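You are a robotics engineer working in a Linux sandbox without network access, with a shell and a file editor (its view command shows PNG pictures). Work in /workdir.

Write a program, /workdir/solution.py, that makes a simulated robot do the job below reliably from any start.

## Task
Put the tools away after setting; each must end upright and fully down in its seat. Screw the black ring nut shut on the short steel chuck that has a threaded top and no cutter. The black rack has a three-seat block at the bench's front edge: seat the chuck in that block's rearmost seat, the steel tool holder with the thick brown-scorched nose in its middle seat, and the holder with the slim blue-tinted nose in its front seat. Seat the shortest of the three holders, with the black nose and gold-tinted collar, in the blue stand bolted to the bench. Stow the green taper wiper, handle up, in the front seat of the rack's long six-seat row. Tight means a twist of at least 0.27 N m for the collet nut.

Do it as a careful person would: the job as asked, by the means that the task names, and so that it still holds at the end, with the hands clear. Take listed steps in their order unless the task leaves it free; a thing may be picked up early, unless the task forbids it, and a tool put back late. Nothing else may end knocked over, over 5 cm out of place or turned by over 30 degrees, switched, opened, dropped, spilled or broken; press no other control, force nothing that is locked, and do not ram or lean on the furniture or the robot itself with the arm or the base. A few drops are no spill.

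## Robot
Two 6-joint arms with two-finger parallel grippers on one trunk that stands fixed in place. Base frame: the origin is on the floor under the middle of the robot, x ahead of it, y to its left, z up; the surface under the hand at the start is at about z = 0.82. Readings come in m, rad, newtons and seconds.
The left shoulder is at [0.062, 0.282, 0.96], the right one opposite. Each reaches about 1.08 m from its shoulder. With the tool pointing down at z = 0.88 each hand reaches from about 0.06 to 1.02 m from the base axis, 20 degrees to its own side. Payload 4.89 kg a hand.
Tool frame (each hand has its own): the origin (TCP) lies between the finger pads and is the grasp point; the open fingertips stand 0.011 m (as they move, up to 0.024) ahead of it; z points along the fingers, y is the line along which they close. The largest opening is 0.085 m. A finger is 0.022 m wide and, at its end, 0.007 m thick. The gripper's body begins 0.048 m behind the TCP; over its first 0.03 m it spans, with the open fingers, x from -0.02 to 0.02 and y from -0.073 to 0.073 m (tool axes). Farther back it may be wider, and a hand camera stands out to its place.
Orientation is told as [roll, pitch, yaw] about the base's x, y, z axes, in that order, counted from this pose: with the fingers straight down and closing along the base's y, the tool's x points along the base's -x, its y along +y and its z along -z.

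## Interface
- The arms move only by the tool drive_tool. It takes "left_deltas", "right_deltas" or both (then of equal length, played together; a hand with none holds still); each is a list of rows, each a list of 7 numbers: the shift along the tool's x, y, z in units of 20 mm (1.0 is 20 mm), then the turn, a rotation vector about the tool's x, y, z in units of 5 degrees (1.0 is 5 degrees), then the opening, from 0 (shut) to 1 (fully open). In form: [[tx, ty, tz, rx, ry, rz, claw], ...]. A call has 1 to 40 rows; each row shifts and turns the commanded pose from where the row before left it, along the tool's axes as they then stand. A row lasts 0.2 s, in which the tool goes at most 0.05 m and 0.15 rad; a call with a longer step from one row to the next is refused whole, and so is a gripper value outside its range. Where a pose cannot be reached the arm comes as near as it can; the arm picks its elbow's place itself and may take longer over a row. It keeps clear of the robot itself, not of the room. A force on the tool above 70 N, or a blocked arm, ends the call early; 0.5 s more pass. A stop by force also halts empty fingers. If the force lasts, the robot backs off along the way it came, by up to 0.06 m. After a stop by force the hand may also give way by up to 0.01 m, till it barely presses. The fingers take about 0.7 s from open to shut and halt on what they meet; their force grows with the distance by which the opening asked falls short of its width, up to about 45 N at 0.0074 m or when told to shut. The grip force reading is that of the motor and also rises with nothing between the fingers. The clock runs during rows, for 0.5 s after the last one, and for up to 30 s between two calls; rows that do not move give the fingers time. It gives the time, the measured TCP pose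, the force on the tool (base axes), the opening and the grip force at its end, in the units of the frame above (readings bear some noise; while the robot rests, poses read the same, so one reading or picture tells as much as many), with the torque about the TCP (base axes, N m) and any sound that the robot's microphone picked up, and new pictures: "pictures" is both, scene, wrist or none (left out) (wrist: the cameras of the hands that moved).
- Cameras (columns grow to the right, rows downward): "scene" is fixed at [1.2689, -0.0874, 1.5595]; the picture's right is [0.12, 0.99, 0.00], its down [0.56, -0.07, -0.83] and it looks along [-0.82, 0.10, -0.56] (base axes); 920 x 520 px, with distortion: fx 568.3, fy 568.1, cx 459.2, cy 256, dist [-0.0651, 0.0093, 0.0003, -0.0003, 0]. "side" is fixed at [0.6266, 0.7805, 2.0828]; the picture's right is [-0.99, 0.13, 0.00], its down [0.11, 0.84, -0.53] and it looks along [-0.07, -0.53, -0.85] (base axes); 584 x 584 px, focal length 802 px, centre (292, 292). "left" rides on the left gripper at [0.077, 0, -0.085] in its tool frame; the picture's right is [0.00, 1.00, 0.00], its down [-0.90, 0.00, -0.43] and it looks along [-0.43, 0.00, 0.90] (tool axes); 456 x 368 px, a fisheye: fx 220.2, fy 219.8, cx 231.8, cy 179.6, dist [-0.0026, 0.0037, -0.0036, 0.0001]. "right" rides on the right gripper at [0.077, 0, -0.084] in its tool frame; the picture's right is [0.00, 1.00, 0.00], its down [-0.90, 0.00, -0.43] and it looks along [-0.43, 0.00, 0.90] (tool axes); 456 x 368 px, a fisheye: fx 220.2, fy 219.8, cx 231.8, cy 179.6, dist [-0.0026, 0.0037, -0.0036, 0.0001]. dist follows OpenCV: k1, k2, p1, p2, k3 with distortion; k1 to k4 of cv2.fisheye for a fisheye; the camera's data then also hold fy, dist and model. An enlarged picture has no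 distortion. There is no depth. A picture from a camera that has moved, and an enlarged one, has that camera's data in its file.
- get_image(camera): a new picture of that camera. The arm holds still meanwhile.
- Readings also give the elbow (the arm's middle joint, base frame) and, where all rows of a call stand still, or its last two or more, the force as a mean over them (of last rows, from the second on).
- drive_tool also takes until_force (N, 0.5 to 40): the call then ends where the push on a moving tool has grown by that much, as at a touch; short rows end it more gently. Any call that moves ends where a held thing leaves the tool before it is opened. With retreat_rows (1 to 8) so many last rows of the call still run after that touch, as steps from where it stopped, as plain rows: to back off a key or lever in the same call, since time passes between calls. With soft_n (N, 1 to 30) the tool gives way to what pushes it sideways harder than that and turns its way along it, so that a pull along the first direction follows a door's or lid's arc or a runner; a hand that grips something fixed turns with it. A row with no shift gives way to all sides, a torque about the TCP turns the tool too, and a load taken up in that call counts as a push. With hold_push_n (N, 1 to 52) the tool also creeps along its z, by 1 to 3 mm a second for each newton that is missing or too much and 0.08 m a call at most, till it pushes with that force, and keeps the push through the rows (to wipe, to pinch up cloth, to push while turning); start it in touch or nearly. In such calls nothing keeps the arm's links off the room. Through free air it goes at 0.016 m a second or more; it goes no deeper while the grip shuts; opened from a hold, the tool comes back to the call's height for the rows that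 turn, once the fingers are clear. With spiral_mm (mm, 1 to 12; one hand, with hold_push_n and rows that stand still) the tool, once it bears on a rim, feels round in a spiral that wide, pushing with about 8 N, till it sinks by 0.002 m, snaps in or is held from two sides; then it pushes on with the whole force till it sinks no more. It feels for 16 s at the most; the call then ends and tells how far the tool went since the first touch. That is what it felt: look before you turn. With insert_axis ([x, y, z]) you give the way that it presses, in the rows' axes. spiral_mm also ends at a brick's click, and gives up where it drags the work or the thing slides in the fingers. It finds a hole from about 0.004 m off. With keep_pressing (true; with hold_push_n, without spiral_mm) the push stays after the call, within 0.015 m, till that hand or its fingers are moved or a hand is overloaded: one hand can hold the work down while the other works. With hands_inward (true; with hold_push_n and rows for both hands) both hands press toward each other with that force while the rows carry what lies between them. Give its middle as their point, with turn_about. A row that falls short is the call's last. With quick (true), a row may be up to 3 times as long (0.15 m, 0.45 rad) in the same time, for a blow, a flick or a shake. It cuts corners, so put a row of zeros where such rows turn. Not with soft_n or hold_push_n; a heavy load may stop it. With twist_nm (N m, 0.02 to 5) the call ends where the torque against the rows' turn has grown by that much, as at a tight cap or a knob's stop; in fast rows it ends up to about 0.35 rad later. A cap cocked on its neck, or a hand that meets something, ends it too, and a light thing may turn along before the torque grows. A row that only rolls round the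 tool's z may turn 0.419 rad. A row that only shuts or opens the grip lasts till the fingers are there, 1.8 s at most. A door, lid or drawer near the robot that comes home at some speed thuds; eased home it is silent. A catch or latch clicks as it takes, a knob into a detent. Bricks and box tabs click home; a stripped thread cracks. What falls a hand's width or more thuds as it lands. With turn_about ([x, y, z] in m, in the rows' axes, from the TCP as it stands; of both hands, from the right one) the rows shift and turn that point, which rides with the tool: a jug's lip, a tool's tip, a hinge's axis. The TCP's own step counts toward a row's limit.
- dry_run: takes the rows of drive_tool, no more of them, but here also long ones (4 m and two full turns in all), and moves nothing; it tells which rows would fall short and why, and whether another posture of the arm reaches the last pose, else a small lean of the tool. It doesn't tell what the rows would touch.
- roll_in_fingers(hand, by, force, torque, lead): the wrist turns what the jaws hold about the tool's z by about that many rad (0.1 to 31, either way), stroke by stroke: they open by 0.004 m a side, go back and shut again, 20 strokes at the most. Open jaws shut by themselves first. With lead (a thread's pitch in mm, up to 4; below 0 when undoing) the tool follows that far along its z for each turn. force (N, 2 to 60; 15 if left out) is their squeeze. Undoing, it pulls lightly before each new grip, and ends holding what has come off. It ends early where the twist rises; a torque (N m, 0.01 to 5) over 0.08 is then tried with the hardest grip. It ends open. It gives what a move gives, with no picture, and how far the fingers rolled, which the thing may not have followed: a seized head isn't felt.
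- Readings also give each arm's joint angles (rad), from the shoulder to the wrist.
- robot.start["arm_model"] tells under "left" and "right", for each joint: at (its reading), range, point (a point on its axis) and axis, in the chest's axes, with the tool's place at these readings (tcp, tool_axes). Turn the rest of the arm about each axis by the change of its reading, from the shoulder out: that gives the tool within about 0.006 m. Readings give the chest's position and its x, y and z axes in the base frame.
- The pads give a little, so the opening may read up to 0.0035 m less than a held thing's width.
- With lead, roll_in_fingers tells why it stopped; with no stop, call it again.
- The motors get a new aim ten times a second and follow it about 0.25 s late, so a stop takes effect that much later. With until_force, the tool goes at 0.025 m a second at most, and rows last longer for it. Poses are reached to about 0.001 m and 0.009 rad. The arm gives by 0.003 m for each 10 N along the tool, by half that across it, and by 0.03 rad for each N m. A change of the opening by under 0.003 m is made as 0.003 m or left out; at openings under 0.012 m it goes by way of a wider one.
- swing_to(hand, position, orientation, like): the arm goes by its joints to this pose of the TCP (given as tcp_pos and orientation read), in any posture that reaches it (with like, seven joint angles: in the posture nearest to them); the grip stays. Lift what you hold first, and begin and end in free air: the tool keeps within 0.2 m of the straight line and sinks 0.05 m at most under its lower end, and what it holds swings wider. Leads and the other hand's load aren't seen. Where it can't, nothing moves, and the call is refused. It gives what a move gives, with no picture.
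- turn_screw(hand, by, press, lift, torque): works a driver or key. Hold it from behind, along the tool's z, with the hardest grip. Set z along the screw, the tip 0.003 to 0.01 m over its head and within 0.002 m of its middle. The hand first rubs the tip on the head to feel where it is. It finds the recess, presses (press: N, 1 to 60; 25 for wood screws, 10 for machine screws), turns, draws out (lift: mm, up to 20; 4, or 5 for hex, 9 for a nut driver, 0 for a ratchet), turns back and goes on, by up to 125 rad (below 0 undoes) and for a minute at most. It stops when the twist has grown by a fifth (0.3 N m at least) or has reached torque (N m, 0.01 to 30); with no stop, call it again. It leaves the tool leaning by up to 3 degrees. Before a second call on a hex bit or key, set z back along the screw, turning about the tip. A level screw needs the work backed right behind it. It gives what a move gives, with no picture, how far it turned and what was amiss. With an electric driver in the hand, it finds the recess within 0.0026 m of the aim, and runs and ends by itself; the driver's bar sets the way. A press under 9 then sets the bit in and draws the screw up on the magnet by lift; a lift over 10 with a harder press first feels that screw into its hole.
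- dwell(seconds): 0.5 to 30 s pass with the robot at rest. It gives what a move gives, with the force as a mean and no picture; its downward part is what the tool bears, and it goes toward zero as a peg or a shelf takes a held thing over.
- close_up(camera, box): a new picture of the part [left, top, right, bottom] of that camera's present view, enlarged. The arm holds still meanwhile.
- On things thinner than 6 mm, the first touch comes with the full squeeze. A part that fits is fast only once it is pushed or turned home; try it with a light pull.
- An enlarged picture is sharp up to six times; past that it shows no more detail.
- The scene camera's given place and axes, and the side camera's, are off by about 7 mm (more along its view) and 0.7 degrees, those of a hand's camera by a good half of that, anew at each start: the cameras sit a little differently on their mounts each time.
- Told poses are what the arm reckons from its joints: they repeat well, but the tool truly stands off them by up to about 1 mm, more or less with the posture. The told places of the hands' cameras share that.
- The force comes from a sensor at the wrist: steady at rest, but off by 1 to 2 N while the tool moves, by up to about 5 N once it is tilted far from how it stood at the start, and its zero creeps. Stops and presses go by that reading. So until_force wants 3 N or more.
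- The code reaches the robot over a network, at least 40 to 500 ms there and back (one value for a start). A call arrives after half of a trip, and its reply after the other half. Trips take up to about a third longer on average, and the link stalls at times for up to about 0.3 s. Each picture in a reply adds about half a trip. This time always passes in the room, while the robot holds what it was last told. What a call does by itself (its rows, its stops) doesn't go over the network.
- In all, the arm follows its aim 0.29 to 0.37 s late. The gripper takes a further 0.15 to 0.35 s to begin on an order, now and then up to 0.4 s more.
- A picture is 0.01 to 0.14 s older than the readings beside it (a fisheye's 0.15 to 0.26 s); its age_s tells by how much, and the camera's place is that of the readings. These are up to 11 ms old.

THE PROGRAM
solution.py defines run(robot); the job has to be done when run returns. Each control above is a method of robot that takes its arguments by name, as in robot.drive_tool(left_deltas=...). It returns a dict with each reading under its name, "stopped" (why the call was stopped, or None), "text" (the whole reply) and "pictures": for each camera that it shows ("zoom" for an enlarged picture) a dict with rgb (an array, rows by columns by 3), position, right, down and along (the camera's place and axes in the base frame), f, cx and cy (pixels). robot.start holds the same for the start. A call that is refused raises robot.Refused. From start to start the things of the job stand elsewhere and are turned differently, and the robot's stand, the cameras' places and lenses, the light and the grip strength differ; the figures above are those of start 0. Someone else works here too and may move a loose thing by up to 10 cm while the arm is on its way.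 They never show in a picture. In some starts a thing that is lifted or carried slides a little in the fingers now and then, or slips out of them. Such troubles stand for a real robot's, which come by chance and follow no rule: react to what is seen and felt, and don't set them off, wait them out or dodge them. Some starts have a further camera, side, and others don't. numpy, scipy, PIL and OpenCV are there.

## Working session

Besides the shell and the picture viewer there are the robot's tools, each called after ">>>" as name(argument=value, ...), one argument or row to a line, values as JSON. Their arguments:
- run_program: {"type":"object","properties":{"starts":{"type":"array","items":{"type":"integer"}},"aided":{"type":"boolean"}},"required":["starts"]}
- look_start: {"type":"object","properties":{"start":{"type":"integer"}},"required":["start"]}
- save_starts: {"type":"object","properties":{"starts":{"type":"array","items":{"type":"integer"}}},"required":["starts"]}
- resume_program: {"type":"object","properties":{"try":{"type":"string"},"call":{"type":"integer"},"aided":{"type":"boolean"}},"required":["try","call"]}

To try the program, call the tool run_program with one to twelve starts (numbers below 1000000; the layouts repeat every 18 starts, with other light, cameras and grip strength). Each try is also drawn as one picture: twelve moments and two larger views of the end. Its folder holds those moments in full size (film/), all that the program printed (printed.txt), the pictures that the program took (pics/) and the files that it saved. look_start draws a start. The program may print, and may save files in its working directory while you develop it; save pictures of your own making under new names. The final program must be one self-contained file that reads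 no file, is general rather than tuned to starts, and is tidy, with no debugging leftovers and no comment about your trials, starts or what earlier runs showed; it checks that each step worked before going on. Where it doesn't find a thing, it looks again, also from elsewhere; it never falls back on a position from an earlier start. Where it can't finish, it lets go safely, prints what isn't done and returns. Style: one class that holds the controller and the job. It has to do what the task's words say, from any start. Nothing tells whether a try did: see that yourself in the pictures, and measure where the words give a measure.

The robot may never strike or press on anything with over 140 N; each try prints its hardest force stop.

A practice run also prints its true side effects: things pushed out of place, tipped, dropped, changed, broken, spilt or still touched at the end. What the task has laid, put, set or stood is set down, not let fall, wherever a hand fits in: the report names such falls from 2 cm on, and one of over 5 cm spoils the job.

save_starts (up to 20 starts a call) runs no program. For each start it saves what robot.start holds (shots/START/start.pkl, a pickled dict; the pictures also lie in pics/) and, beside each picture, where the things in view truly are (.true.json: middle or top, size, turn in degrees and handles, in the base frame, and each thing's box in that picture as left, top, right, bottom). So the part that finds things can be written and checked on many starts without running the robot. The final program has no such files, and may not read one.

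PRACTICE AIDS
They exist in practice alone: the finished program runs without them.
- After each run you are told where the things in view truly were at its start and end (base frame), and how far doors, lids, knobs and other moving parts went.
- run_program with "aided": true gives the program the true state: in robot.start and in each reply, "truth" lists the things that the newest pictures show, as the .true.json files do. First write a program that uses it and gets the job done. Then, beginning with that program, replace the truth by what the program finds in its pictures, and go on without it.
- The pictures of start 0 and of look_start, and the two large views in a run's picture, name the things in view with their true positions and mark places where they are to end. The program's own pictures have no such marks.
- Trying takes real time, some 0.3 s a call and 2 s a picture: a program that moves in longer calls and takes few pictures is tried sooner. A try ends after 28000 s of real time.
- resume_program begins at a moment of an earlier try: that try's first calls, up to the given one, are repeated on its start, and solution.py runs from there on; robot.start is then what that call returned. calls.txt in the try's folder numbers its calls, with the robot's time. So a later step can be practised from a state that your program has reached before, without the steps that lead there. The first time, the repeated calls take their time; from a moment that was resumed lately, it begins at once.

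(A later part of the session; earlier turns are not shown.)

```bash
cd /workdir && cat src/e_class.py
```

```text
# ---------------------------------------------------------------- the job

HOLDERS = ('brown', 'blue', 'black')
ORDER = ('chuck', *HOLDERS, 'wiper')
WORDS = {'nut': 'the collet nut', 'bare chuck': 'the chuck', 'chuck': 'the chuck', 'brown': 'the brown-nosed holder',
         'blue': 'the blue-nosed holder', 'black': 'the black-nosed holder', 'wiper': 'the taper wiper'}
# Where an upright thing is gripped: height over its foot (m), and the leans of the tool (degrees) that clear its top.
GRIPS = {'nut': (0.024, [0]), 'chuck': (0.090, [0, 15, 30]), 'brown': (0.100, [45]), 'blue': (0.117, [45]),
         'black': (0.084, [45]), 'wiper': (0.092, [0, 15, 30, 45])}
# Where a fallen thing is gripped: height over its foot, and how far short of its axis the tool stops (m).
FALLEN_GRIPS = {'nut': (0.017, 0.014), 'wiper': (0.093, 0.01), **dict.fromkeys(('chuck', *HOLDERS), (0.047, 0.004))}
PARKED = {'left': tool_pose([0.35, 0.58, 1.33], 0), 'right': tool_pose([0.3, -0.52, 1.27], 0)}
STANDOFF = 0.1                              # from how far the hand comes in along its fingers
SEAT_DEPTH = 0.031
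STAND_TOP = BENCH + 0.044
NUT_ON_THREAD, NUT_SHUT = 0.086, 0.083      # the nut's foot over the chuck's, before and after screwing
FINGERTIPS = 0.0235                         # how far nearly shut fingers stand ahead of the TCP
TIGHT_ENOUGH, TIGHT = 0.31, 0.39            # N m: the least that is accepted, and the aim; 0.27 is asked for
FREE, CARRY, CREEP = (0.042, 0.14), (0.022, 0.08), (0.004, 0.03)        # metres and radians a row
FOUND = 0.22
TRIES = 10


class ToolStower:
    """Drives the robot and does the job. A step that fails raises RuntimeError and is tried again from a new look."""

    def __init__(self, robot):
        self.robot = robot
        self.state = robot.start
        self.arms = {hand: arm_of(self.state['arm_model'][hand], self.state['chest position']) for hand in HANDS}
        self.hand = 'right'             # the hand at work; the other one is parked
        self.claw = dict.fromkeys(HANDS, 1.)
        self.mount = dict.fromkeys(HANDS, np.zeros(6))
        self.held = None                # the gripped thing, with its place in the tool frame
        self.things = {}                # name -> place of the things that are not in the hand
        self.lost = {}                  # name -> where a thing left the fingers
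        self.seats = {}                 # name -> middle of the rim of the seat that it belongs in
        self.turned = None              # how far the nut has been turned since it was set on the thread
        self.front = None               # the rack's front seat, from which the work area is measured out
        self.cells = self.heights = np.zeros(0)
        self.fixtures = np.zeros((1, 3))
        self.obstacles = cKDTree(self.fixtures)

    # ------------------------------------------------------------ readings

    @property
    def arm(self):
        return self.arms[self.hand]

    @property
    def pose(self):
        return self.unwound(np.r_[self.state[self.hand + '_tcp_pos'], self.state[self.hand + '_orientation']])

    @property
    def gap(self):
        return self.state[self.hand + '_finger_gap']

    @property
    def lift_force(self):
        return self.state[self.hand + '_contact_force'][2]

    @property
    def twist(self):
        return self.state[self.hand + '_wrist_torque'][2]

    def unwound(self, pose):
        """The pose with its yaw counted the way round that the wrist can turn."""
        azimuth = posture(self.arm, pose[None])[0][0]
        return np.r_[pose[:5], azimuth + wrap(pose[5] - azimuth)]

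    def held_thing(self):
        """The gripped thing's place in the base frame."""
        axes = tool_axes(self.pose)
        return SimpleNamespace(name=self.held.name, foot=self.pose[:3] + axes @ self.held.foot, axis=axes @ self.held.axis)

    def note_held(self, thing):
        """Notes how a thing sits in the fingers."""
        axes = tool_axes(self.pose)
        self.held = SimpleNamespace(name=thing.name, foot=(thing.foot - self.pose[:3]) @ axes, axis=thing.axis @ axes,
                                    gap=self.gap)

    def pose_holding(self, point, turn=0., up=None):
        """The pose that sets the gripped thing on a point, turned about the vertical.

        The thing is upright, unless another direction of the tool frame is given that is to point up.
        """
        up = self.held.axis if up is None else up
        rise = self.held.axis @ up
        depth = drop_to(self.held.name, rise * UP) + rise * SHAPES[self.held.name].height / 2
        axes = tool_axes(self.pose)
        axes = (Rotation.from_rotvec(turn * UP) * Rotation.from_rotvec(-lean_of(axes @ up))).as_matrix() @ axes
        return pose_of(point + depth * UP - axes @ middle_of(self.held), axes)

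    # ------------------------------------------------------------ keeping clear

    def map_obstacles(self):
        """Gathers the rack, the clutter on the bench and the job's things into one cloud of points."""
        levels = np.arange(0.005, 0.4, 0.01)
        heights = cv2.erode(self.heights, np.ones((3, 3))).ravel()
        clutter = (self.cells.reshape(-1, 1, 3) + levels[:, None] * UP)[levels < heights[:, None]]
        things = [skin(thing.name, thing.foot, thing.axis) for thing in self.things.values()]
        self.obstacles = cKDTree(np.vstack([self.fixtures, clutter, *things]))

    def room(self, poses, gap=None, hand=None, loaded=True):
        """For each pose: how far (m, up to 0.04) each part of arm, hand and load stays from all that is known."""
        spheres = hand_spheres(self.claw[self.hand] * MAX_GAP if gap is None else gap)
        if self.held and loaded:
            load = skin(self.held.name, self.held.foot, self.held.axis)[::5]
            spheres = np.vstack([hand_spheres(self.gap), np.c_[load, np.zeros(len(load))]])
        _, spare, links = posture(self.arms[hand or self.hand], poses)
        centres = np.hstack([poses[:, None, :3] + spheres[:, :3] @ tool_axes(poses).transpose(0, 2, 1), links[..., :3]])
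        distance = np.minimum(self.obstacles.query(centres, distance_upper_bound=0.11)[0], centres[..., 2] - BENCH + 0.002)
        room = np.minimum(distance - np.r_[spheres[:, 3], links[0, :, 3]], 0.04)
        return np.where(spare[:, None] < 0, -1, room), spare

    def awkwardness(self, poses, gap=None, hand=None, loaded=False):
        """A cost for each pose that grows near obstacles and near the arm's limits; infinite if it can't be taken."""
        room, spare = self.room(poses, gap, hand, loaded)
        tight = ramp(room, 0.03, 0) ** 3
        cost = 4 * tight.max(1) + 0.1 * tight.sum(1) + 2 * ramp(spare, 0.05, 0) + ramp(spare, 0.2, 0)
        return np.where(room.min(1) < 0.001, np.inf, cost)

    def route(self, goal):
        """The corners of the shortest of some simple ways to the goal that keeps clear."""
        start = self.pose
        ways = [] if self.held else [[start, goal]]
        for rise, pull in product((0, 0.02, 0.05, 0.08, 0.12, 0.16, 0.22, 0.3), (0, 0.06, 0.15)):
            top = max(start[2], goal[2]) + rise
            first, last = (shifted(np.r_[end[:2], top, end[3:]], pull * unit((self.arm.base - end[:3]) * [1, 1, 0]))
                           for end in (start, goal))
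            ways += [[start, first, last, goal], [start, first, goal]] + [[start, last, goal]] * (not self.held)
        best, least = None, np.inf
        for way in sorted(ways, key=lambda way: np.linalg.norm(np.diff(way, axis=0)[:, :3], axis=1).sum()):
            poses = np.vstack([start] + [between(a, b, 0.015, 0.15) for a, b in zip(way, way[1:])])
            room = self.room(poses)[0].min(1)
            wanted = np.minimum.reduce([np.full(len(poses), 0.025)] + [
                room[end] + 0.1 * np.linalg.norm(poses[:, :3] - poses[end, :3], axis=1) - 0.002 for end in (0, -1)])
            lack = (wanted - room).max()
            if lack <= 0:
                return way[1:]
            if lack < least and room[1:].min() > min(room[0], 0.003) - 0.002:
                best, least = way[1:], lack
        if best is None:
            raise RuntimeError('no clear way for the arm')
        return best

    # ------------------------------------------------------------ moving

    def drive(self, rows, **options):
        """Plays rows with the working hand; tells whether they were stopped."""
        for first in range(0, len(rows), 40):
            self.state = self.robot.drive_tool(**{self.hand + '_deltas': rows[first:first + 40]}, **options)
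            if self.state['stopped']:
                break
        if self.held and self.gap < self.held.gap - 0.005:
            raise RuntimeError(WORDS[self.held.name] + ' slipped in the fingers')
        return bool(self.state['stopped'])

    def still(self, count=1):
        return [[0., 0., 0., 0., 0., 0., self.claw[self.hand]]] * count

    def move(self, *corners, pace=None):
        """Goes straight from corner to corner, easing in and out; with a load it checks the grip at each corner."""
        pace = pace or (CARRY if self.held else FREE)
        corners = [self.pose] + [self.unwound(corner) for corner in corners]
        calls = [[]]
        for a, b in zip(corners, corners[1:]):
            if np.abs(b - a).max() > 1e-4:
                rows = rows_of(np.vstack([a, between(a, b, *pace, ease=True)]), self.claw[self.hand])
                if self.held or len(calls[-1]) + len(rows) > 39:
                    calls.append([])
                calls[-1] += rows
        calls[-1] += self.still()
        for rows in calls:
            if rows and self.drive(rows):
                raise RuntimeError('a move was stopped: ' + self.state['stopped'])
        if np.linalg.norm((self.pose - corners[-1]) * [1, 1, 1, 0.2, 0.2, 0.2]) > 0.03:
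            raise RuntimeError('the arm fell short of a pose')

    def settle(self, goal, error=0.001):
        """Goes straight to a pose and takes up what error is left."""
        goal = self.unwound(goal)
        for _ in range(3):
            if np.linalg.norm((self.pose - goal) * [1, 1, 1, 0.1, 0.1, 0.05]) > error:
                self.move(goal)

    def travel(self, goal):
        self.move(*self.route(self.unwound(goal)))

    def feel(self, goal, force, pace=CREEP):
        """Creeps straight toward a pose; tells whether a touch ended the move."""
        poses = np.vstack([self.pose, between(self.pose, self.unwound(goal), *pace)])
        return self.drive(rows_of(poses, self.claw[self.hand]), until_force=force)

    def set_gap(self, gap):
        self.claw[self.hand] = float(min(gap / MAX_GAP, 1))
        if gap > 0:
            self.held = None
        self.drive(self.still())

    def take_hand(self, hand):
        if hand != self.hand:
            self.park()
            self.hand = hand

    def park(self):
        if np.linalg.norm(self.pose[:3] - PARKED[self.hand][:3]) > 0.02:
            self.travel(PARKED[self.hand])
        return True

    # ------------------------------------------------------------ looking

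    def look(self):
        picture = self.robot.get_image(camera=self.hand)['pictures'][self.hand]
        view = make_view(picture, self.pose, self.gap, self.mount[self.hand])
        if self.front is not None:
            read_colours(view, self.area(0.01, (-0.06, -0.8), (0.4, -0.1)))
        return view

    def area(self, step, low=(-0.1, -0.95), high=(0.6, -0.03)):
        """Points on the bench beside the rack."""
        return grid(self.front[:2] + low, self.front[:2] + high, step, BENCH).reshape(-1, 3)

    def look_from(self, pose):
        """A view from this pose, or from the nearest that the arm can take; none if there is no such."""
        inward = unit((self.arm.base - pose[:3]) * [1, 1, 0])
        poses = np.array([shifted(pose, pull * inward + rise * UP)
                          for rise in (0, 0.05, 0.1) for pull in (0, 0.02, 0.04, 0.07, 0.1, 0.14, 0.18, 0.23, -0.06)])
        room, spare = self.room(poses)
        good = (room.min(1) > 0.025) & (spare > 0.02)
        if not good.any():
            return []
        self.travel(poses[good.argmax()])
        return [self.look()]

    def aimed(self, target, distance, turn, tilt):
        """The pose whose camera sees the target over the fingers; the turn is counted from the arm's direction."""
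        out = target - self.arm.base
        yaw = np.arctan2(out[1], out[0]) + turn * DEG
        axes = tool_axes(tool_pose(target, yaw, tilt * DEG))
        return tool_pose(target - axes @ (LENS + distance * unit(np.array([-0.2, 0, 1]))), yaw, tilt * DEG)

    def look_around(self, target, count=2, distance=0.3):
        """Views of a point from different sides, with the other hand if this one can't get them."""
        views = []
        for hand in sorted(HANDS, key=lambda hand: hand != self.hand):
            if len(views) == count:
                break
            self.take_hand(hand)
            poses = np.array([self.unwound(self.aimed(target, distance, turn, tilt))
                              for turn in range(-150, 151, 25) for tilt in (5, 20, 35)])
            eyes = poses[:, :3] + tool_axes(poses) @ LENS
            sight = self.obstacles.query(target + chain(0.3, 0.9, 16)[:, None, None] * (eyes - target))[0].min(0)
            cost = self.awkwardness(poses) + 3 * ramp(sight, 0.035, 0.01) + np.abs(poses[:, 4] + 20 * DEG)
            while len(views) < count and np.isfinite(cost).any():
                best = np.argmin(cost + 0.3 * np.abs(poses[:, 5] - self.pose[5]))
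                self.travel(poses[best])
                views.append(self.look())
                cost = cost + 6 * ramp(np.linalg.norm(eyes - eyes[best], axis=1), 0.2, 0.05)
                cost[best] = np.inf
        self.carve(views)
        return views

    def overview(self, far=False):
        """Views of the whole work area, or of its far part."""
        self.take_hand('right')
        self.set_gap(MAX_GAP)
        stations = ([(0.2, -0.7, 20), (0.25, -0.42, 20), (0.22, -0.2, 25), (0.1, -0.3, 40)] if far else
                    [(0.1, -0.23, 0), (0.14, -0.43, 0), (0.12, -0.66, 0), (-0.07, -0.58, 20), (-0.07, -0.28, 20)])
        views = [view for x, y, tilt in stations
                 for view in self.look_from(tool_pose(self.front + [x, y, 0.17], 0, tilt * DEG))]
        self.carve(views)
        return views

    def carve(self, views):
        if self.heights.size and views:
            heights = carve(views, self.cells.reshape(-1, 3)).reshape(self.heights.shape)
            self.heights = np.minimum(self.heights, heights)

    def find_upright(self, views, name, feet):
        thing = search(views, name, feet, UP + 0 * feet, (0.005, 1e-4, 1e-4))
        return thing if thing and thing.score > FOUND else None

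    def find_anyhow(self, views, name, points):
        """A thing that stands or lies on one of these points, or sits in or on a seat or on the chuck."""
        perches = [rim - depth * UP for rim in self.seats.values() for depth in (0, SEAT_DEPTH)]
        if name == 'nut':
            perches += [self.floor('black') + height * UP for height in (NUT_ON_THREAD, SHAPES['bare chuck'].height)]
        feet = np.vstack([points, *(grid(perch - 0.018, perch + 0.018, 0.003, perch[2]).reshape(-1, 3)
                                    for perch in perches)])
        upright = search(views, name, feet, UP + 0 * feet, (0.005, 0.003, 0.03))
        if upright and upright.score > 1.4 * FOUND and name != 'nut':
            return upright
        fallen = search(views, name, *fallen_places(views, name, points), (0.008, 0.008, 0.15))
        best = max(filter(None, (upright, fallen)), key=lambda thing: thing.score, default=None)
        return best if best and best.score > FOUND else None

    def find_near(self, views, name, points):
        """Looks for a thing over these points of the bench: on the bench itself, on low things, and on the rack."""
        rack = points[(np.abs(points[:, 1] - self.front[1] - 0.08) < 0.14) & (points[:, 0] > self.front[0] - 0.06)]
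        raised = np.vstack([points + 0.013 * UP, points + 0.028 * UP, rack + (RACK_TOP - BENCH) * UP])
        return self.find_anyhow(views, name, points) or self.find_anyhow(views, name, raised)

    def locate(self, name):
        """Finds a thing from close by, starting where it was last seen and widening the search if it isn't there."""
        if name in self.things:
            near = middle_of(self.things[name])
        else:
            near = self.lost.get(name, self.front + [0.1, -0.4, -0.17])
        for far in (False, True, False, None):
            for _ in range(3):
                views = self.look_around(near)
                thing = views and self.find_near(views, name, grid(near - 0.17, near + 0.17, 0.003, BENCH).reshape(-1, 3))
                if not thing:
                    break
                self.things[name] = squared_up(thing)
                self.follow_others(views, name)
                moved, near = np.linalg.norm(middle_of(thing) - near), middle_of(thing)
                if moved < 0.06:
                    return thing
            self.things.pop(name, None)
            if far is not None:
                views = self.overview(far)
                self.follow_others(views, name)
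                thing = self.find_near(views, name, self.area(0.004, high=(0.6, 0.25)))
                near = middle_of(thing) if thing else near
        raise LookupError(WORDS[name] + ' was not found')

    def follow_others(self, views, name):
        """Notes where the other loose things in these views stand now."""
        for other, thing in self.things.items():
            if other != name and thing.foot[2] < BENCH + 0.005 and thing.axis[2] > 0.9:
                feet = grid(thing.foot - 0.12, thing.foot + 0.12, 0.004, BENCH).reshape(-1, 3)
                now = self.find_upright(views, other, feet)
                if now and now.score > 1.3 * FOUND and np.linalg.norm(now.foot - thing.foot) > 0.008:
                    self.things[other] = now
        self.map_obstacles()

    def look_at_held(self):
        """Measures how the gripped thing sits in the fingers now; gives the view."""
        view = self.look()
        thing, grip, closing = self.held_thing(), self.pose[:3], tool_axes(self.pose)[:, 1]
        shape, across = SHAPES[thing.name], np.cross(closing, thing.axis)
        height = (grip - thing.foot) @ thing.axis
        slides = np.arange(-0.09, 0.011, 0.001)
        misfit = np.abs(width_at(thing.name, height - slides) - self.gap)
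        slides = slides[(misfit < misfit.min() + 0.005) & (height - slides < shape.height + 0.022)]
        slide, swing = (part.ravel() for part in np.meshgrid(slides, np.arange(-20, 20.1, 0.6) * DEG))

        def place(slide, swing, aside=0., offset=0., roll=0.):
            turn = Rotation.from_rotvec(np.multiply.outer(swing, closing) + roll * across)
            foot = turn.apply(thing.foot - grip + np.multiply.outer(slide, thing.axis))
            return grip + foot + aside * across + offset * closing, turn.apply(thing.axis)

        feet, axes = place(slide, swing)
        scores = rough_scores([view], shape, feet, axes) - np.abs(slide) - 0.2 * np.abs(swing)
        results = []
        for i in best_spots(feet, scores, 5, 0.003):
            x, matched, visible = fit(lambda x: [(view, shape, *place(*x))], [slide[i], swing[i], 0, 0, 0],
                                      [0.004, 0.05, 0.001, 0.0006, 0.006], (6, 3, 2))
            results.append((matched[0] / (visible[0] + 20) - abs(x[0]) - 0.2 * abs(x[1]), *x))
        score, *x = max(results)
        if score > 0.12:
            thing.foot, thing.axis = place(*x)
        self.note_held(thing)
        return view

    # ------------------------------------------------------------ learning the bench

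    def find_rack(self):
        """A first idea of where the rack's front is."""
        start = self.robot.start
        views = [make_view(start['pictures'][hand], np.r_[start[hand + '_tcp_pos'], start[hand + '_orientation']],
                           MAX_GAP, self.mount[hand]) for hand in HANDS]
        self.take_hand('left')
        for x, y in ((0.55, 0.3), (0.55, 0.15), (0.55, 0.45), (0.4, 0.3), (0.7, 0.3)):
            views += self.look_from(tool_pose([x, y, 1.32], 0))
            rows = seat_rows(merged([find_rings(view) for view in views]))
            if len(rows) > 1:
                return np.r_[min(rows[0][0][0], rows[1][0][0]), rows[0][0][1:]]
        raise RuntimeError('the rack was not found')

    def measure_rack(self, target, stations):
        """Calibrates the working hand's camera on the rack's rings; gives the short and the long row of seats."""
        views = []
        for further in (0, 0.05, 0.1):
            for turn, tilt, distance in stations:
                views += self.look_from(self.aimed(target + [further, 0, 0], distance + further, turn, tilt))
            self.mount[self.hand], rings = calibrate(views)
            rows = seat_rows(rings)
            if len(rows) > 1 and len(rows[0]) == 3 and abs(rows[0][0][0] - rows[1][0][0]) < 0.05:
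                return views, rows[0], rows[1]
        raise RuntimeError("the rack's seats were not made out")

    def survey(self):
        """Finds the seats, the things of the job and whatever else stands on the bench."""
        front = self.find_rack()
        self.fixtures = grid(front - 0.06, front + [0.7, 0.22, 0], 0.015, RACK_TOP).reshape(-1, 3)
        self.obstacles = cKDTree(self.fixtures)
        views, block, row = self.measure_rack(front + [0.09, 0.02, 0], [
            (0, 0, 0.3), (-110, 0, 0.24), (-60, 30, 0.28), (0, 40, 0.25), (50, -20, 0.28), (120, 0, 0.24)])
        self.seats = {'chuck': block[2], 'wiper': row[0]}
        self.take_hand('right')
        more, block, _ = self.measure_rack(block[0], [
            (120, 0, 0.26), (50, 10, 0.28), (0, 30, 0.3), (0, 45, 0.25), (-60, 25, 0.26), (-110, 0, 0.26)])
        self.seats.update(blue=block[0], brown=block[1])
        self.front = block[0]
        self.fixtures = np.vstack([grid(self.front - [0.05, 0.044, 0], self.front + [0.7, 0.2, 0], 0.012, z).reshape(-1, 3)
                                   for z in np.arange(self.front[2], BENCH, -0.015)])
        self.obstacles = cKDTree(self.fixtures)
        views = [read_colours(view, self.area(0.01)) for view in views + more]

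        seen = []
        for far in (False, True, False):
            seen = seen[-5:] + self.overview(far)
            views += seen
            for name in {'bare chuck', 'nut', 'wiper', *HOLDERS} - set(self.things):
                sunk = STAND_TOP - SEAT_DEPTH - BENCH if name == 'bare chuck' else 0
                thing = self.find_upright(seen, name, self.area(0.004) + sunk * UP)
                if thing:
                    self.things[name] = thing
            if len(self.things) == 6:
                break
        if 'bare chuck' not in self.things:
            raise RuntimeError('the stand with the chuck was not found')
        stand = self.seats['black'] = np.r_[self.things['bare chuck'].foot[:2], STAND_TOP]
        plate = grid(stand - 0.056, stand + 0.056, 0.008, BENCH + 0.014).reshape(-1, 3)
        self.fixtures = np.vstack([self.fixtures, plate, skin('stand', stand, UP)])

        self.cells = grid(self.front[:2] - [0.07, 1], self.front[:2] + [0.6, -0.05], 0.01, BENCH)
        self.heights = np.full(self.cells.shape[:2], 0.4)
        self.carve(views)
        for thing in self.things.values():
            reach = {'nut': 0.05, 'bare chuck': 0.09}.get(thing.name, 0.062)
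            self.heights[np.linalg.norm(self.cells[..., :2] - thing.foot[:2], axis=2) < reach] = 0
        self.map_obstacles()
        return True
```

```bash
cd /workdir && cat src/f_job.py; cat dev/hooks.py
```

```text
    # ------------------------------------------------------------ taking and putting down

    def grasp_poses(self, thing, height, tilt):
        """Poses that grip a thing at a height on its axis, leaning from the axis by the tilt, from all sides."""
        lean = Rotation.from_rotvec(lean_of(thing.axis)).as_matrix()
        axes = [lean @ tool_axes(tool_pose(UP, turn * DEG, tilt * DEG)) for turn in range(0, 360, 10)]
        short = 0.0057 * np.sin(tilt * DEG)
        return np.array([pose_of(thing.foot + height * thing.axis - short * a[:, 2], a) for a in axes])

    def approach_cost(self, hand, poses, gap):
        """The cost of coming to each pose along the fingers, or of leaving it that way."""
        along = np.pad(tool_axes(poses)[:, :, 2], ((0, 0), (0, 3)))
        return np.max([self.awkwardness(poses - back * along, gap, hand) for back in chain(0, STANDOFF, 5)], axis=0)

    def placing_cost(self, hand, poses, gap):
        """The cost of lowering a thing from above to each pose and leaving it there."""
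        above = self.awkwardness(poses + [0, 0, 0.07, 0, 0, 0], gap, hand)
        return np.maximum(above, self.approach_cost(hand, poses, gap))

    def opening(self, name, height):
        return min(width_at(name, height) + 0.024, MAX_GAP)

    def plan_grasp(self, thing, goal):
        """Hand, pose and opening that take an upright thing, best also fit to put it with its foot at the goal."""
        height, tilts = GRIPS[thing.name]
        gap = self.opening(thing.name, height)
        there = SimpleNamespace(foot=goal, axis=UP)
        options = []
        for hand, tilt in product(HANDS, tilts):
            poses = self.grasp_poses(thing, height, tilt)
            cost = self.approach_cost(hand, poses, gap) + 0.02 * tilt + 0.5 * (hand != self.hand)
            then = self.placing_cost(hand, self.grasp_poses(there, height, tilt), gap).min()
            options.append((cost.min() + min(then, 100), hand, poses[cost.argmin()]))
        cost, hand, pose = min(options, key=lambda option: option[0])
        if not np.isfinite(cost):
            raise RuntimeError('no room to grip ' + WORDS[thing.name])
        return hand, pose, gap

    def recheck(self, thing, limit):
        """Looks whether a thing is still where it was; gives how far a new fit puts it from there."""
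        on_bench = thing.axis[2] == 1 and thing.foot[2] == BENCH
        now = placed([self.look()], thing.name, thing.foot, thing.axis,
                     (0.003, 1e-4, 1e-4) if on_bench else (0.0015, 0.001, 0.01), (8, 4, 2))
        shift = (middle_of(now) - middle_of(thing)) * [1, 1, 0]
        if now.edges < FOUND or np.linalg.norm(shift) > limit:
            raise RuntimeError(WORDS[thing.name] + ' has moved')
        thing.foot = thing.foot + shift
        return shift

    def grasp(self, thing, hand, pose, gap):
        """Comes to a thing along the fingers, looking on the way, and shuts the fingers on it."""
        self.take_hand(hand)
        self.set_gap(gap)
        self.travel(backed(pose, STANDOFF))
        pose = shifted(pose, self.recheck(thing, 0.007))
        self.move(backed(pose, 0.045))
        pose = shifted(pose, self.recheck(thing, 0.004))
        if self.feel(pose, 7):
            raise RuntimeError('the hand met something on its way to ' + WORDS[thing.name])
        self.settle(pose, 0.0015)
        self.set_gap(0)
        closing = tool_axes(self.pose)[:, 1]
        height = (self.pose[:3] - thing.foot) @ thing.axis
        if abs(self.gap - width_at(thing.name, height)) > 0.006:
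            raise RuntimeError('the fingers missed ' + WORDS[thing.name])
        thing.foot = thing.foot + closing * ((self.pose[:3] - thing.foot - height * thing.axis) @ closing)
        self.note_held(self.things.pop(thing.name))
        self.map_obstacles()

    def lift(self):
        """Raises the gripped thing off what it stands on, or out of the seat that it is in."""
        foot = self.held_thing().foot
        sunk = [rim[2] - foot[2] for rim in self.seats.values() if np.linalg.norm(rim - foot) < 0.04]
        self.move(shifted(self.pose, (max([0, *sunk]) + 0.02) * UP), pace=(0.008, 0.05))

    def take(self, name, goal):
        """Finds a thing, takes it and lifts it clear. Tells whether it was upright; if not, it is stood up instead."""
        thing = self.locate(name)
        if thing.axis[2] < np.cos(30 * DEG):
            self.stand_up(thing)
            return False
        self.grasp(thing, *self.plan_grasp(thing, goal))
        self.lift()
        return True

    def release(self):
        """Opens the fingers and draws them back from what they held."""
        if self.held:
            self.things[self.held.name] = self.held_thing()
        self.set_gap(max(self.gap + 0.024, 0.05))
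        self.map_obstacles()
        self.move(backed(self.pose, STANDOFF), pace=CARRY)

    def bring_over(self, point, hover, up=None):
        """Carries the held thing to over a point. Tells whether the hand can put it there."""
        poses = np.array([self.unwound(self.pose_holding(point, turn * DEG, up)) for turn in range(0, 360, 10)])
        cost = self.placing_cost(self.hand, poses, min(self.gap + 0.024, MAX_GAP))
        if not np.isfinite(cost).any():
            return False
        self.travel(shifted(poses[np.argmin(cost + 0.3 * np.abs(poses[:, 5] - self.pose[5]))], hover * UP))
        return True

    def lower(self, distance, pace=CREEP):
        """Lowers the held thing till something bears it."""
        light = self.held.name in ('nut', 'wiper')
        return self.feel(shifted(self.pose, -distance * UP), 6 if light else 14, pace)

    def set_aside(self, up=None):
        """Puts the held thing on a free spot of the bench that both hands reach; upright, unless told otherwise."""
        spots = self.area(0.015, (0, -0.7), (0.22, -0.13))
        room = np.min([self.obstacles.query(spots + z * UP)[0] for z in (0.02, 0.06, 0.1)], axis=0)
        needed = 0.045 if up is None else max(0.045, SHAPES[self.held.name].height / 2 + 0.01)
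        cost = (np.linalg.norm((spots - self.held_thing().foot)[:, :2], axis=1) + 8 * np.maximum(needed + 0.05 - room, 0)
                + 3 * np.maximum(np.linalg.norm((spots - self.arms['left'].base)[:, :2], axis=1) - 0.8, 0))
        for i in best_spots(spots, -cost, 10, 0.05):
            if room[i] > needed and self.bring_over(spots[i], 0.035, up):
                self.look_at_held()
                self.move(self.pose_holding(spots[i] + 0.015 * UP, 0, up))
                self.lower(0.05)
                return self.release()
        raise RuntimeError('no free spot for ' + WORDS[self.held.name])

    def stand_up(self, thing):
        """Takes a fallen thing and stands it on the bench, or else lays it so that the next try can."""
        height, short = FALLEN_GRIPS[thing.name]
        flipped = thing.axis[2] < -0.7
        if flipped:
            height = SHAPES[thing.name].height - height
            ways = list(product(np.arange(0, 360, 15) * DEG, (-45, 45)))
        else:
            ways = list(product(np.arctan2(thing.axis[1], thing.axis[0]) + np.array([0, np.pi]), range(-60, 61, 5)))
        poses = np.array([backed(tool_pose(thing.foot + height * thing.axis, yaw, tilt * DEG), short) for yaw, tilt in ways])
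        lean = np.arccos(np.clip(-tool_axes(poses)[:, :, 2] @ thing.axis, -1, 1)) / DEG
        direct = np.abs(lean - 48) < 9
        gap = self.opening(thing.name, height)
        costs = np.array([self.approach_cost(hand, poses, gap) + 0.5 * (hand != self.hand)
                          + np.where(direct, 0.05 * np.abs(lean - 45), 20 + np.abs(poses[:, 4])) for hand in HANDS])
        if not np.isfinite(costs).any():
            raise RuntimeError('no room to grip ' + WORDS[thing.name] + ' where it lies')
        hand, best = np.unravel_index(costs.argmin(), costs.shape)
        self.grasp(thing, HANDS[hand], poses[best], gap)
        self.lift()
        laid = poses[best] * [1, 1, 1, 1, -1 if flipped else 1, 1]
        self.set_aside(None if direct[best] else UP @ tool_axes(laid))

    def recover(self):
        """After a mishap: puts down what is still in the fingers, or notes where it was lost, and draws back."""
        for last in (False, False, True):
            try:
                self.state = self.robot.dwell(seconds=1)
                if self.held and self.gap < 0.005:
                    self.lost[self.held.name] = np.r_[self.held_thing().foot[:2], BENCH + 0.03]
                    self.held = None
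                if not self.held:
                    return self.back_off()
                self.look_at_held()
                thing = self.held_thing()
                if thing.foot[2] - drop_to(thing.name, thing.axis) < BENCH + 0.003:
                    return self.release()
                if not last:
                    return self.set_aside()
                self.lower(0.4)
                self.release()
            except (RuntimeError, self.robot.Refused) as mishap:
                self.log('MISHAP2', str(mishap))
                continue

    def back_off(self):
        """Opens the empty hand and draws it back along the fingers if it is near anything."""
        self.set_gap(max(self.gap + 0.024, 0.05) if self.claw[self.hand] < 0.5 else self.gap)
        if self.room(self.pose[None])[0].min() < 0.03:
            self.move(backed(self.pose, 0.07), pace=CARRY)

    # ------------------------------------------------------------ seating

    def floor(self, name):
        return self.seats[name] - SEAT_DEPTH * UP

    def insert(self, name):
        """Lowers the held thing into its seat, and lets go only once it is all the way down."""
        rim = self.seats[name]
        shape = SHAPES['stand' if name == 'black' else 'seat']
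        for offset in (0, 0, 0.003, -0.003):
            view = self.look_at_held()
            x, matched, visible = fit(lambda x: [(view, shape, x, UP)], rim, [0.002, 0.002, 0.0005])
            aim = x if matched[0] > 0.15 * visible[0] and np.linalg.norm(x - rim) < 0.005 else rim
            aim = aim + offset * unit(tool_axes(self.pose)[:, 0] * [1, 1, 0])
            self.settle(self.pose_holding(aim + 0.01 * UP))
            self.lower(SEAT_DEPTH + 0.025)
            if self.held_thing().foot[2] > self.floor(name)[2] + 0.003:
                self.look_at_held()
            depth = rim[2] - self.held_thing().foot[2]
            if depth > SEAT_DEPTH - 0.004:
                return self.release()
            self.move(shifted(self.pose, (depth + 0.025) * UP))
        raise RuntimeError(WORDS[name] + ' did not go down into its seat')

    def is_seated(self, name, views):
        """Whether these views show a thing upright and all the way down in its seat."""
        thing = placed(views, name, self.floor(name), UP, (0.001, 0.004, 0.02), (8, 4, 2))
        good = (thing.edges > FOUND and np.linalg.norm(thing.foot - self.floor(name)) < 0.005
                and thing.axis[2] > np.cos(4 * DEG))
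        if good:
            self.things[name] = thing
        return good

    def check_seated(self, name):
        views = self.look_around(self.floor(name) + SHAPES[name].height / 2 * UP, 1, 0.27)
        return bool(views) and self.is_seated(name, views)

    def stow(self, name):
        """Puts a thing into its seat; tells whether it is seen there."""
        self.take_hand('right' if name in HOLDERS else 'left')
        for other in self.things.values():
            if np.linalg.norm(other.foot - self.floor(name)) < 0.04:
                if other.name != name:
                    raise LookupError('its seat is taken by ' + WORDS[other.name])
                if self.check_seated(name):
                    return True
        if not self.take(name, self.floor(name)):
            return False
        if not self.bring_over(self.floor(name), SEAT_DEPTH + 0.035):
            self.set_aside()
            return False
        self.insert(name)
        return self.is_seated(name, [self.look()])

    # ------------------------------------------------------------ the nut

    def measure_chuck(self):
        """The foot point of the chuck in the stand, from close views."""
        chuck = self.things['bare chuck']
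        views = self.look_around(chuck.foot + 0.08 * UP, 2, 0.19)
        chuck = placed(views, 'bare chuck', chuck.foot, UP, (0.003, 0.0005, 1e-4), (8, 4, 2))
        if chuck.edges > FOUND:
            self.things['bare chuck'] = chuck
        return self.things['bare chuck'].foot

    def sweep(self, point):
        """The widest range of yaws through which the hand can turn over a point, the highest first."""
        yaws = posture(self.arm, tool_pose(point, 0)[None])[0][0] + np.arange(-160, 161, 10) * DEG
        room = self.room(np.array([tool_pose(point, yaw) for yaw in yaws]), 0.064, loaded=False)[0].min(1)
        clear = room > max(0, min(0.012, room.max() - 0.002))
        runs = np.split(np.arange(len(yaws)), np.flatnonzero(~clear))
        run = max((run[clear[run]] for run in runs), key=len)
        if len(run) < 7:
            raise RuntimeError('no room to turn the nut')
        return yaws[run[-1]], yaws[run[0]]

    def turning(self, angle, step):
        """Rows that turn the hand clockwise about its own axis."""
        count = int(np.ceil(abs(angle) / step))
        return [[0., 0., 0., 0., 0., float(angle / count / DEG / 5), self.claw[self.hand]]] * count

    def regrip(self, point, yaw):
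        """Lets go of the nut on the chuck, turns the hand to this yaw and grips it again."""
        self.set_gap(0.064)
        self.move(tool_pose(point + 0.004 * UP, self.pose[5]))
        self.move(tool_pose(point + 0.004 * UP, yaw))
        self.settle(tool_pose(point, yaw))
        self.set_gap(0)
        if abs(self.gap - width_at('nut', 0.015)) > 0.003:
            self.turned = None
            raise RuntimeError('the nut is not on the chuck')

    def start_nut(self):
        """Brings the nut over the chuck and lowers it onto the thread."""
        self.take_hand('left')
        chuck = self.measure_chuck()
        if not self.take('nut', chuck + 0.1 * UP):
            return False
        over = chuck + 0.125 * UP
        if not np.isfinite(self.placing_cost(self.hand, tool_pose(chuck + 0.11 * UP, 0)[None], 0.064)[0]):
            self.set_aside()
            return False
        self.travel(self.pose_holding(over, self.sweep(chuck + 0.11 * UP)[0] - self.pose_holding(over)[5]))
        for width in (3, 4, 5):
            self.look_at_held()
            self.settle(self.pose_holding(chuck + 0.104 * UP))
            self.lower(0.03, (0.002, 0.03))
            if self.held_thing().foot[2] - chuck[2] > NUT_ON_THREAD + 0.004:
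                self.drive(self.still(2), hold_push_n=10, spiral_mm=width)
            if self.held_thing().foot[2] - chuck[2] < NUT_ON_THREAD + 0.004:
                self.lost['nut'] = middle_of(self.held_thing())
                self.held, self.turned = None, 0.
                return True
            self.move(shifted(self.pose, 0.025 * UP))
        raise RuntimeError('the nut did not go onto the thread')

    def run_nut(self, point, angle, twist):
        """Turns the nut stroke by stroke, by this angle (below 0: off) or till the twist rises."""
        first, last = self.sweep(point)[::1 if angle > 0 else -1]
        goal = self.turned + angle
        while (goal - self.turned) * np.sign(angle) > 0:
            if self.claw[self.hand] > 0 or abs(self.pose[5] - last) < 0.5:
                self.regrip(point, first)
            before = self.pose[5]
            stopped = self.drive(self.turning(before - last, 20 * DEG), hold_push_n=12, twist_nm=twist)
            self.turned += before - self.pose[5]
            if stopped or abs(before - self.pose[5]) < 0.1:
                return

    def tighten(self, point):
        """Presses the fingertips on the nut's top and turns it. Gives the twist reached and the height of the top.

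        The push keeps the chuck from spinning in the stand, and all the twist that is read goes through the nut.
        """
        over = tool_pose(point + 0.035 * UP, np.mean(self.sweep(point)) + 20 * DEG)
        self.set_gap(0.064)
        self.move(np.r_[over[:5], self.pose[5]])
        self.move(over)
        self.set_gap(0.033)
        self.settle(over)
        rest = self.twist
        self.feel(shifted(over, -0.025 * UP), 5, (0.002, 0.03))
        top = self.pose[2] - FINGERTIPS
        twist = 0.
        for _ in range(5):
            self.drive(self.still(10) + self.turning(8 * DEG, 0.5 * DEG) + self.still(3), hold_push_n=48)
            twist = max(twist, self.twist - rest)
            self.log('twist', self.twist - rest, 'top', top, 'at', self.turned / DEG)
            if twist > TIGHT:
                break
        self.drive([[0., 0., -0.4, 0., 0., 0., self.claw[self.hand]]] * 5)
        self.move(shifted(over, 0.03 * UP))
        return twist, top

    def screw_nut(self):
        """Screws the nut onto the chuck; tells whether it is down and tight."""
        if self.turned is None and not self.start_nut():
            return False
        chuck = self.things['bare chuck'].foot
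        shut = chuck[2] + NUT_SHUT + SHAPES['nut'].height
        point = np.r_[self.lost['nut'][:2], shut + 0.001]
        self.run_nut(point, 6 * np.pi, 0.14)
        twist, top = self.tighten(point)
        if twist > TIGHT_ENOUGH and top < shut + 0.002 and self.turned > 2 * np.pi:
            self.things['chuck'] = SimpleNamespace(name='chuck', foot=self.things.pop('bare chuck').foot, axis=UP)
            self.map_obstacles()
            return True
        if twist > TIGHT_ENOUGH or top > shut + 0.005:
            self.run_nut(point, -min(self.turned, 4 * np.pi) - np.pi, 1.)
            self.turned = None
            raise RuntimeError('the nut went on askew')
        raise RuntimeError('the nut reached a twist of only %.2f N m' % twist)

    def log(self, *words):
        pass

    # ------------------------------------------------------------ all of it

    def attempt(self, step, *arguments):
        """Tries a step till it has worked; gives None, or why it has not."""
        why = 'it did not come out right'
        for _ in range(TRIES):
            try:
                if step(*arguments):
                    return None
            except (RuntimeError, self.robot.Refused) as mishap:
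                why = str(mishap)
                self.log('MISHAP', why)
                self.recover()
            except LookupError as reason:
                self.log('MISHAP', reason)
                return str(reason)
        return why

    def do_job(self):
        """Does the steps in their order, looks at every seat once more, and prints what is not done."""
        undone = {'the look round the bench': self.attempt(self.survey)}
        if not any(undone.values()):
            undone['screwing the nut shut'] = self.attempt(self.screw_nut)
            for name in ORDER + ORDER:
                step = 'seating ' + WORDS[name]
                if name == 'chuck' and undone['screwing the nut shut']:
                    undone[step] = 'its nut is not shut'
                undone[step] = undone.get(step) or self.attempt(self.stow, name)
        self.attempt(self.park)
        for step, why in undone.items():
            if why:
                self.log('UNDONE', step, why)
                print('Not done: %s (%s).' % (step, why))


def run(robot):
    ToolStower(robot).do_job()


import pickle, traceback, time
KIND={0.174:'brown',0.185:'blue',0.154:'black'}
NAMES={'collet nut':'nut','collet chuck':'chuck','taper wiper':'wiper','assembly stand':'stand'}
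np.set_printoptions(suppress=True,linewidth=250,precision=3)
class Spy:
    def __init__(s,r,dev): s._r=r; s._d=dev; s.start=r.start; s.Refused=r.Refused; s.n=0
    def __getattr__(s,k):
        f=getattr(s._r,k)
        def g(**kw):
            rep=f(**kw); s.n+=1; s._d.saw(k,kw,rep); return rep
        return g
class Dev(ToolStower):
    def __init__(s,robot):
        s.T={}; s.out=[]; s.f=open('log.txt','w'); s.short=[]; s.ctx=''
        super().__init__(Spy(robot,s)); s.saw('start',{},robot.start)
    def saw(s,k,kw,rep):
        for t in rep.get('truth') or []:
            n=t['name']; n=KIND.get(max(t['size']),n) if n=='tool holder' else NAMES.get(n,n)
            s.T[n]=t
        if k=='drive_tool':
            h=s.hand; rows=kw.get(h+'_deltas',[]); o={a:b for a,b in kw.items() if 'deltas' not in a}
            heard=[l for l in rep['text'].split('\n') if 'heard' in l]
            print('   #%d t%.0f'%(s.robot.n,rep['clock']),h[0],len(rows),o or '',rep[h+'_tcp_pos'],np.round(np.degrees(rep[h+'_orientation']),1),'F',rep[h+'_contact_force'],'T',rep[h+'_wrist_torque'],'gap',rep[h+'_finger_gap'],rep[h+'_grasp_force'],(rep['stopped'] or '')[:90],*heard,file=s.f,flush=True)
    def log(s,*w):
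        print('#%d'%s.robot.n,*w,file=s.f,flush=True)
        if w[0]=='MISHAP' and 'Error' in traceback.format_exc()[-200:] and 'RuntimeError' not in traceback.format_exc()[-300:]: print(traceback.format_exc(),file=s.f)
        if w[0] in('MISHAP','MISHAP2','twist','UNDONE'): s.short.append('#%d '%s.robot.n+' '.join(str(round(x,3) if isinstance(x,float) else x)[:45] for x in w))
    def err(s,name,foot,axis):
        t=s.T.get(name.replace('bare ',''))
        if not t or 'centre' not in t: return ''
        h=0.098 if 'chuck' in name else SHAPES[name].height
        return 'err %s tilt %.1f true %s'%(np.round((foot+axis*h/2-t['centre'])*1000,1),np.degrees(np.arccos(min(axis[2],1))),t['tilt'])
    def look(s):
        v=super().look()
        import inspect
        tag=inspect.stack()[1].function+'<'+inspect.stack()[2].function
        s.out.append(dict(tag=tag,n=s.robot.n,hand=s.hand,pic=dict(rgb=v.rgb,position=v.told_origin,right=v.told_axes[0],down=v.told_axes[1],along=v.told_axes[2],f=v.focal[0],fy=v.focal[1],cx=v.centre[0],cy=v.centre[1],dist=v.dist,model='fisheye'),pose=s.pose,gap=s.gap,T=dict(s.T),held=s.held and dict(vars(s.held)),things={k:dict(vars(t)) for k,t in s.things.items()}))
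        s.log('look',len(s.out)-1,tag); return v
    def look_at_held(s):
        a=s.held; v=super().look_at_held(); b=s.held; s.out[-1]['held2']=dict(vars(b))
        s.log('held',b.name,'shift',np.round((b.foot-a.foot)*1000,1),'turn %.1f'%np.degrees(np.arccos(min(1,a.axis@b.axis))),s.err(b.name,s.held_thing().foot,s.held_thing().axis)); return v
    def locate(s,name):
        t=super().locate(name); s.log('located',name,t.foot,t.axis,'%.2f'%t.score,s.err(name,t.foot,t.axis)); return t
    def recheck(s,t,limit):
        try: d=super().recheck(t,limit); s.log('recheck',t.name,np.round(d*1000,1),s.err(t.name,t.foot,t.axis)); return d
        except RuntimeError: s.log('recheck FAILED',t.name,s.err(t.name,t.foot,t.axis)); raise
    def measure_chuck(s):
        f=super().measure_chuck(); s.log('chuck',s.err('chuck',f,UP)); return f
    def is_seated(s,name,views):
        r=super().is_seated(name,views); t=placed(views, name, s.floor(name), UP, (0.001, 0.004, 0.02), (8, 4, 2)); s.log('seated',name,r,'%.2f'%t.edges,np.round((t.foot-s.floor(name))*1000,1),s.err(name,t.foot,t.axis)); return r
    def survey(s):
        super().survey()
        s.log('mounts',*[np.round(m*1000,1) for m in s.mount.values()])
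        for n,t in s.things.items(): s.log('survey',n,'%.2f'%t.score,t.foot,s.err(n,t.foot,t.axis))
        return True
    def dump(s):
        pickle.dump(s.out,open('views.pkl','wb'))
        pickle.dump({k:getattr(s,k) for k in('mount','seats','front','cells','heights','fixtures')},open('world.pkl','wb'))
def run(robot):
    d=Dev(robot)
    try: d.do_job()
    except Exception: print(traceback.format_exc()[-700:]); d.log(traceback.format_exc())
    finally: d.dump(); print('; '.join(d.short)[-900:])
```

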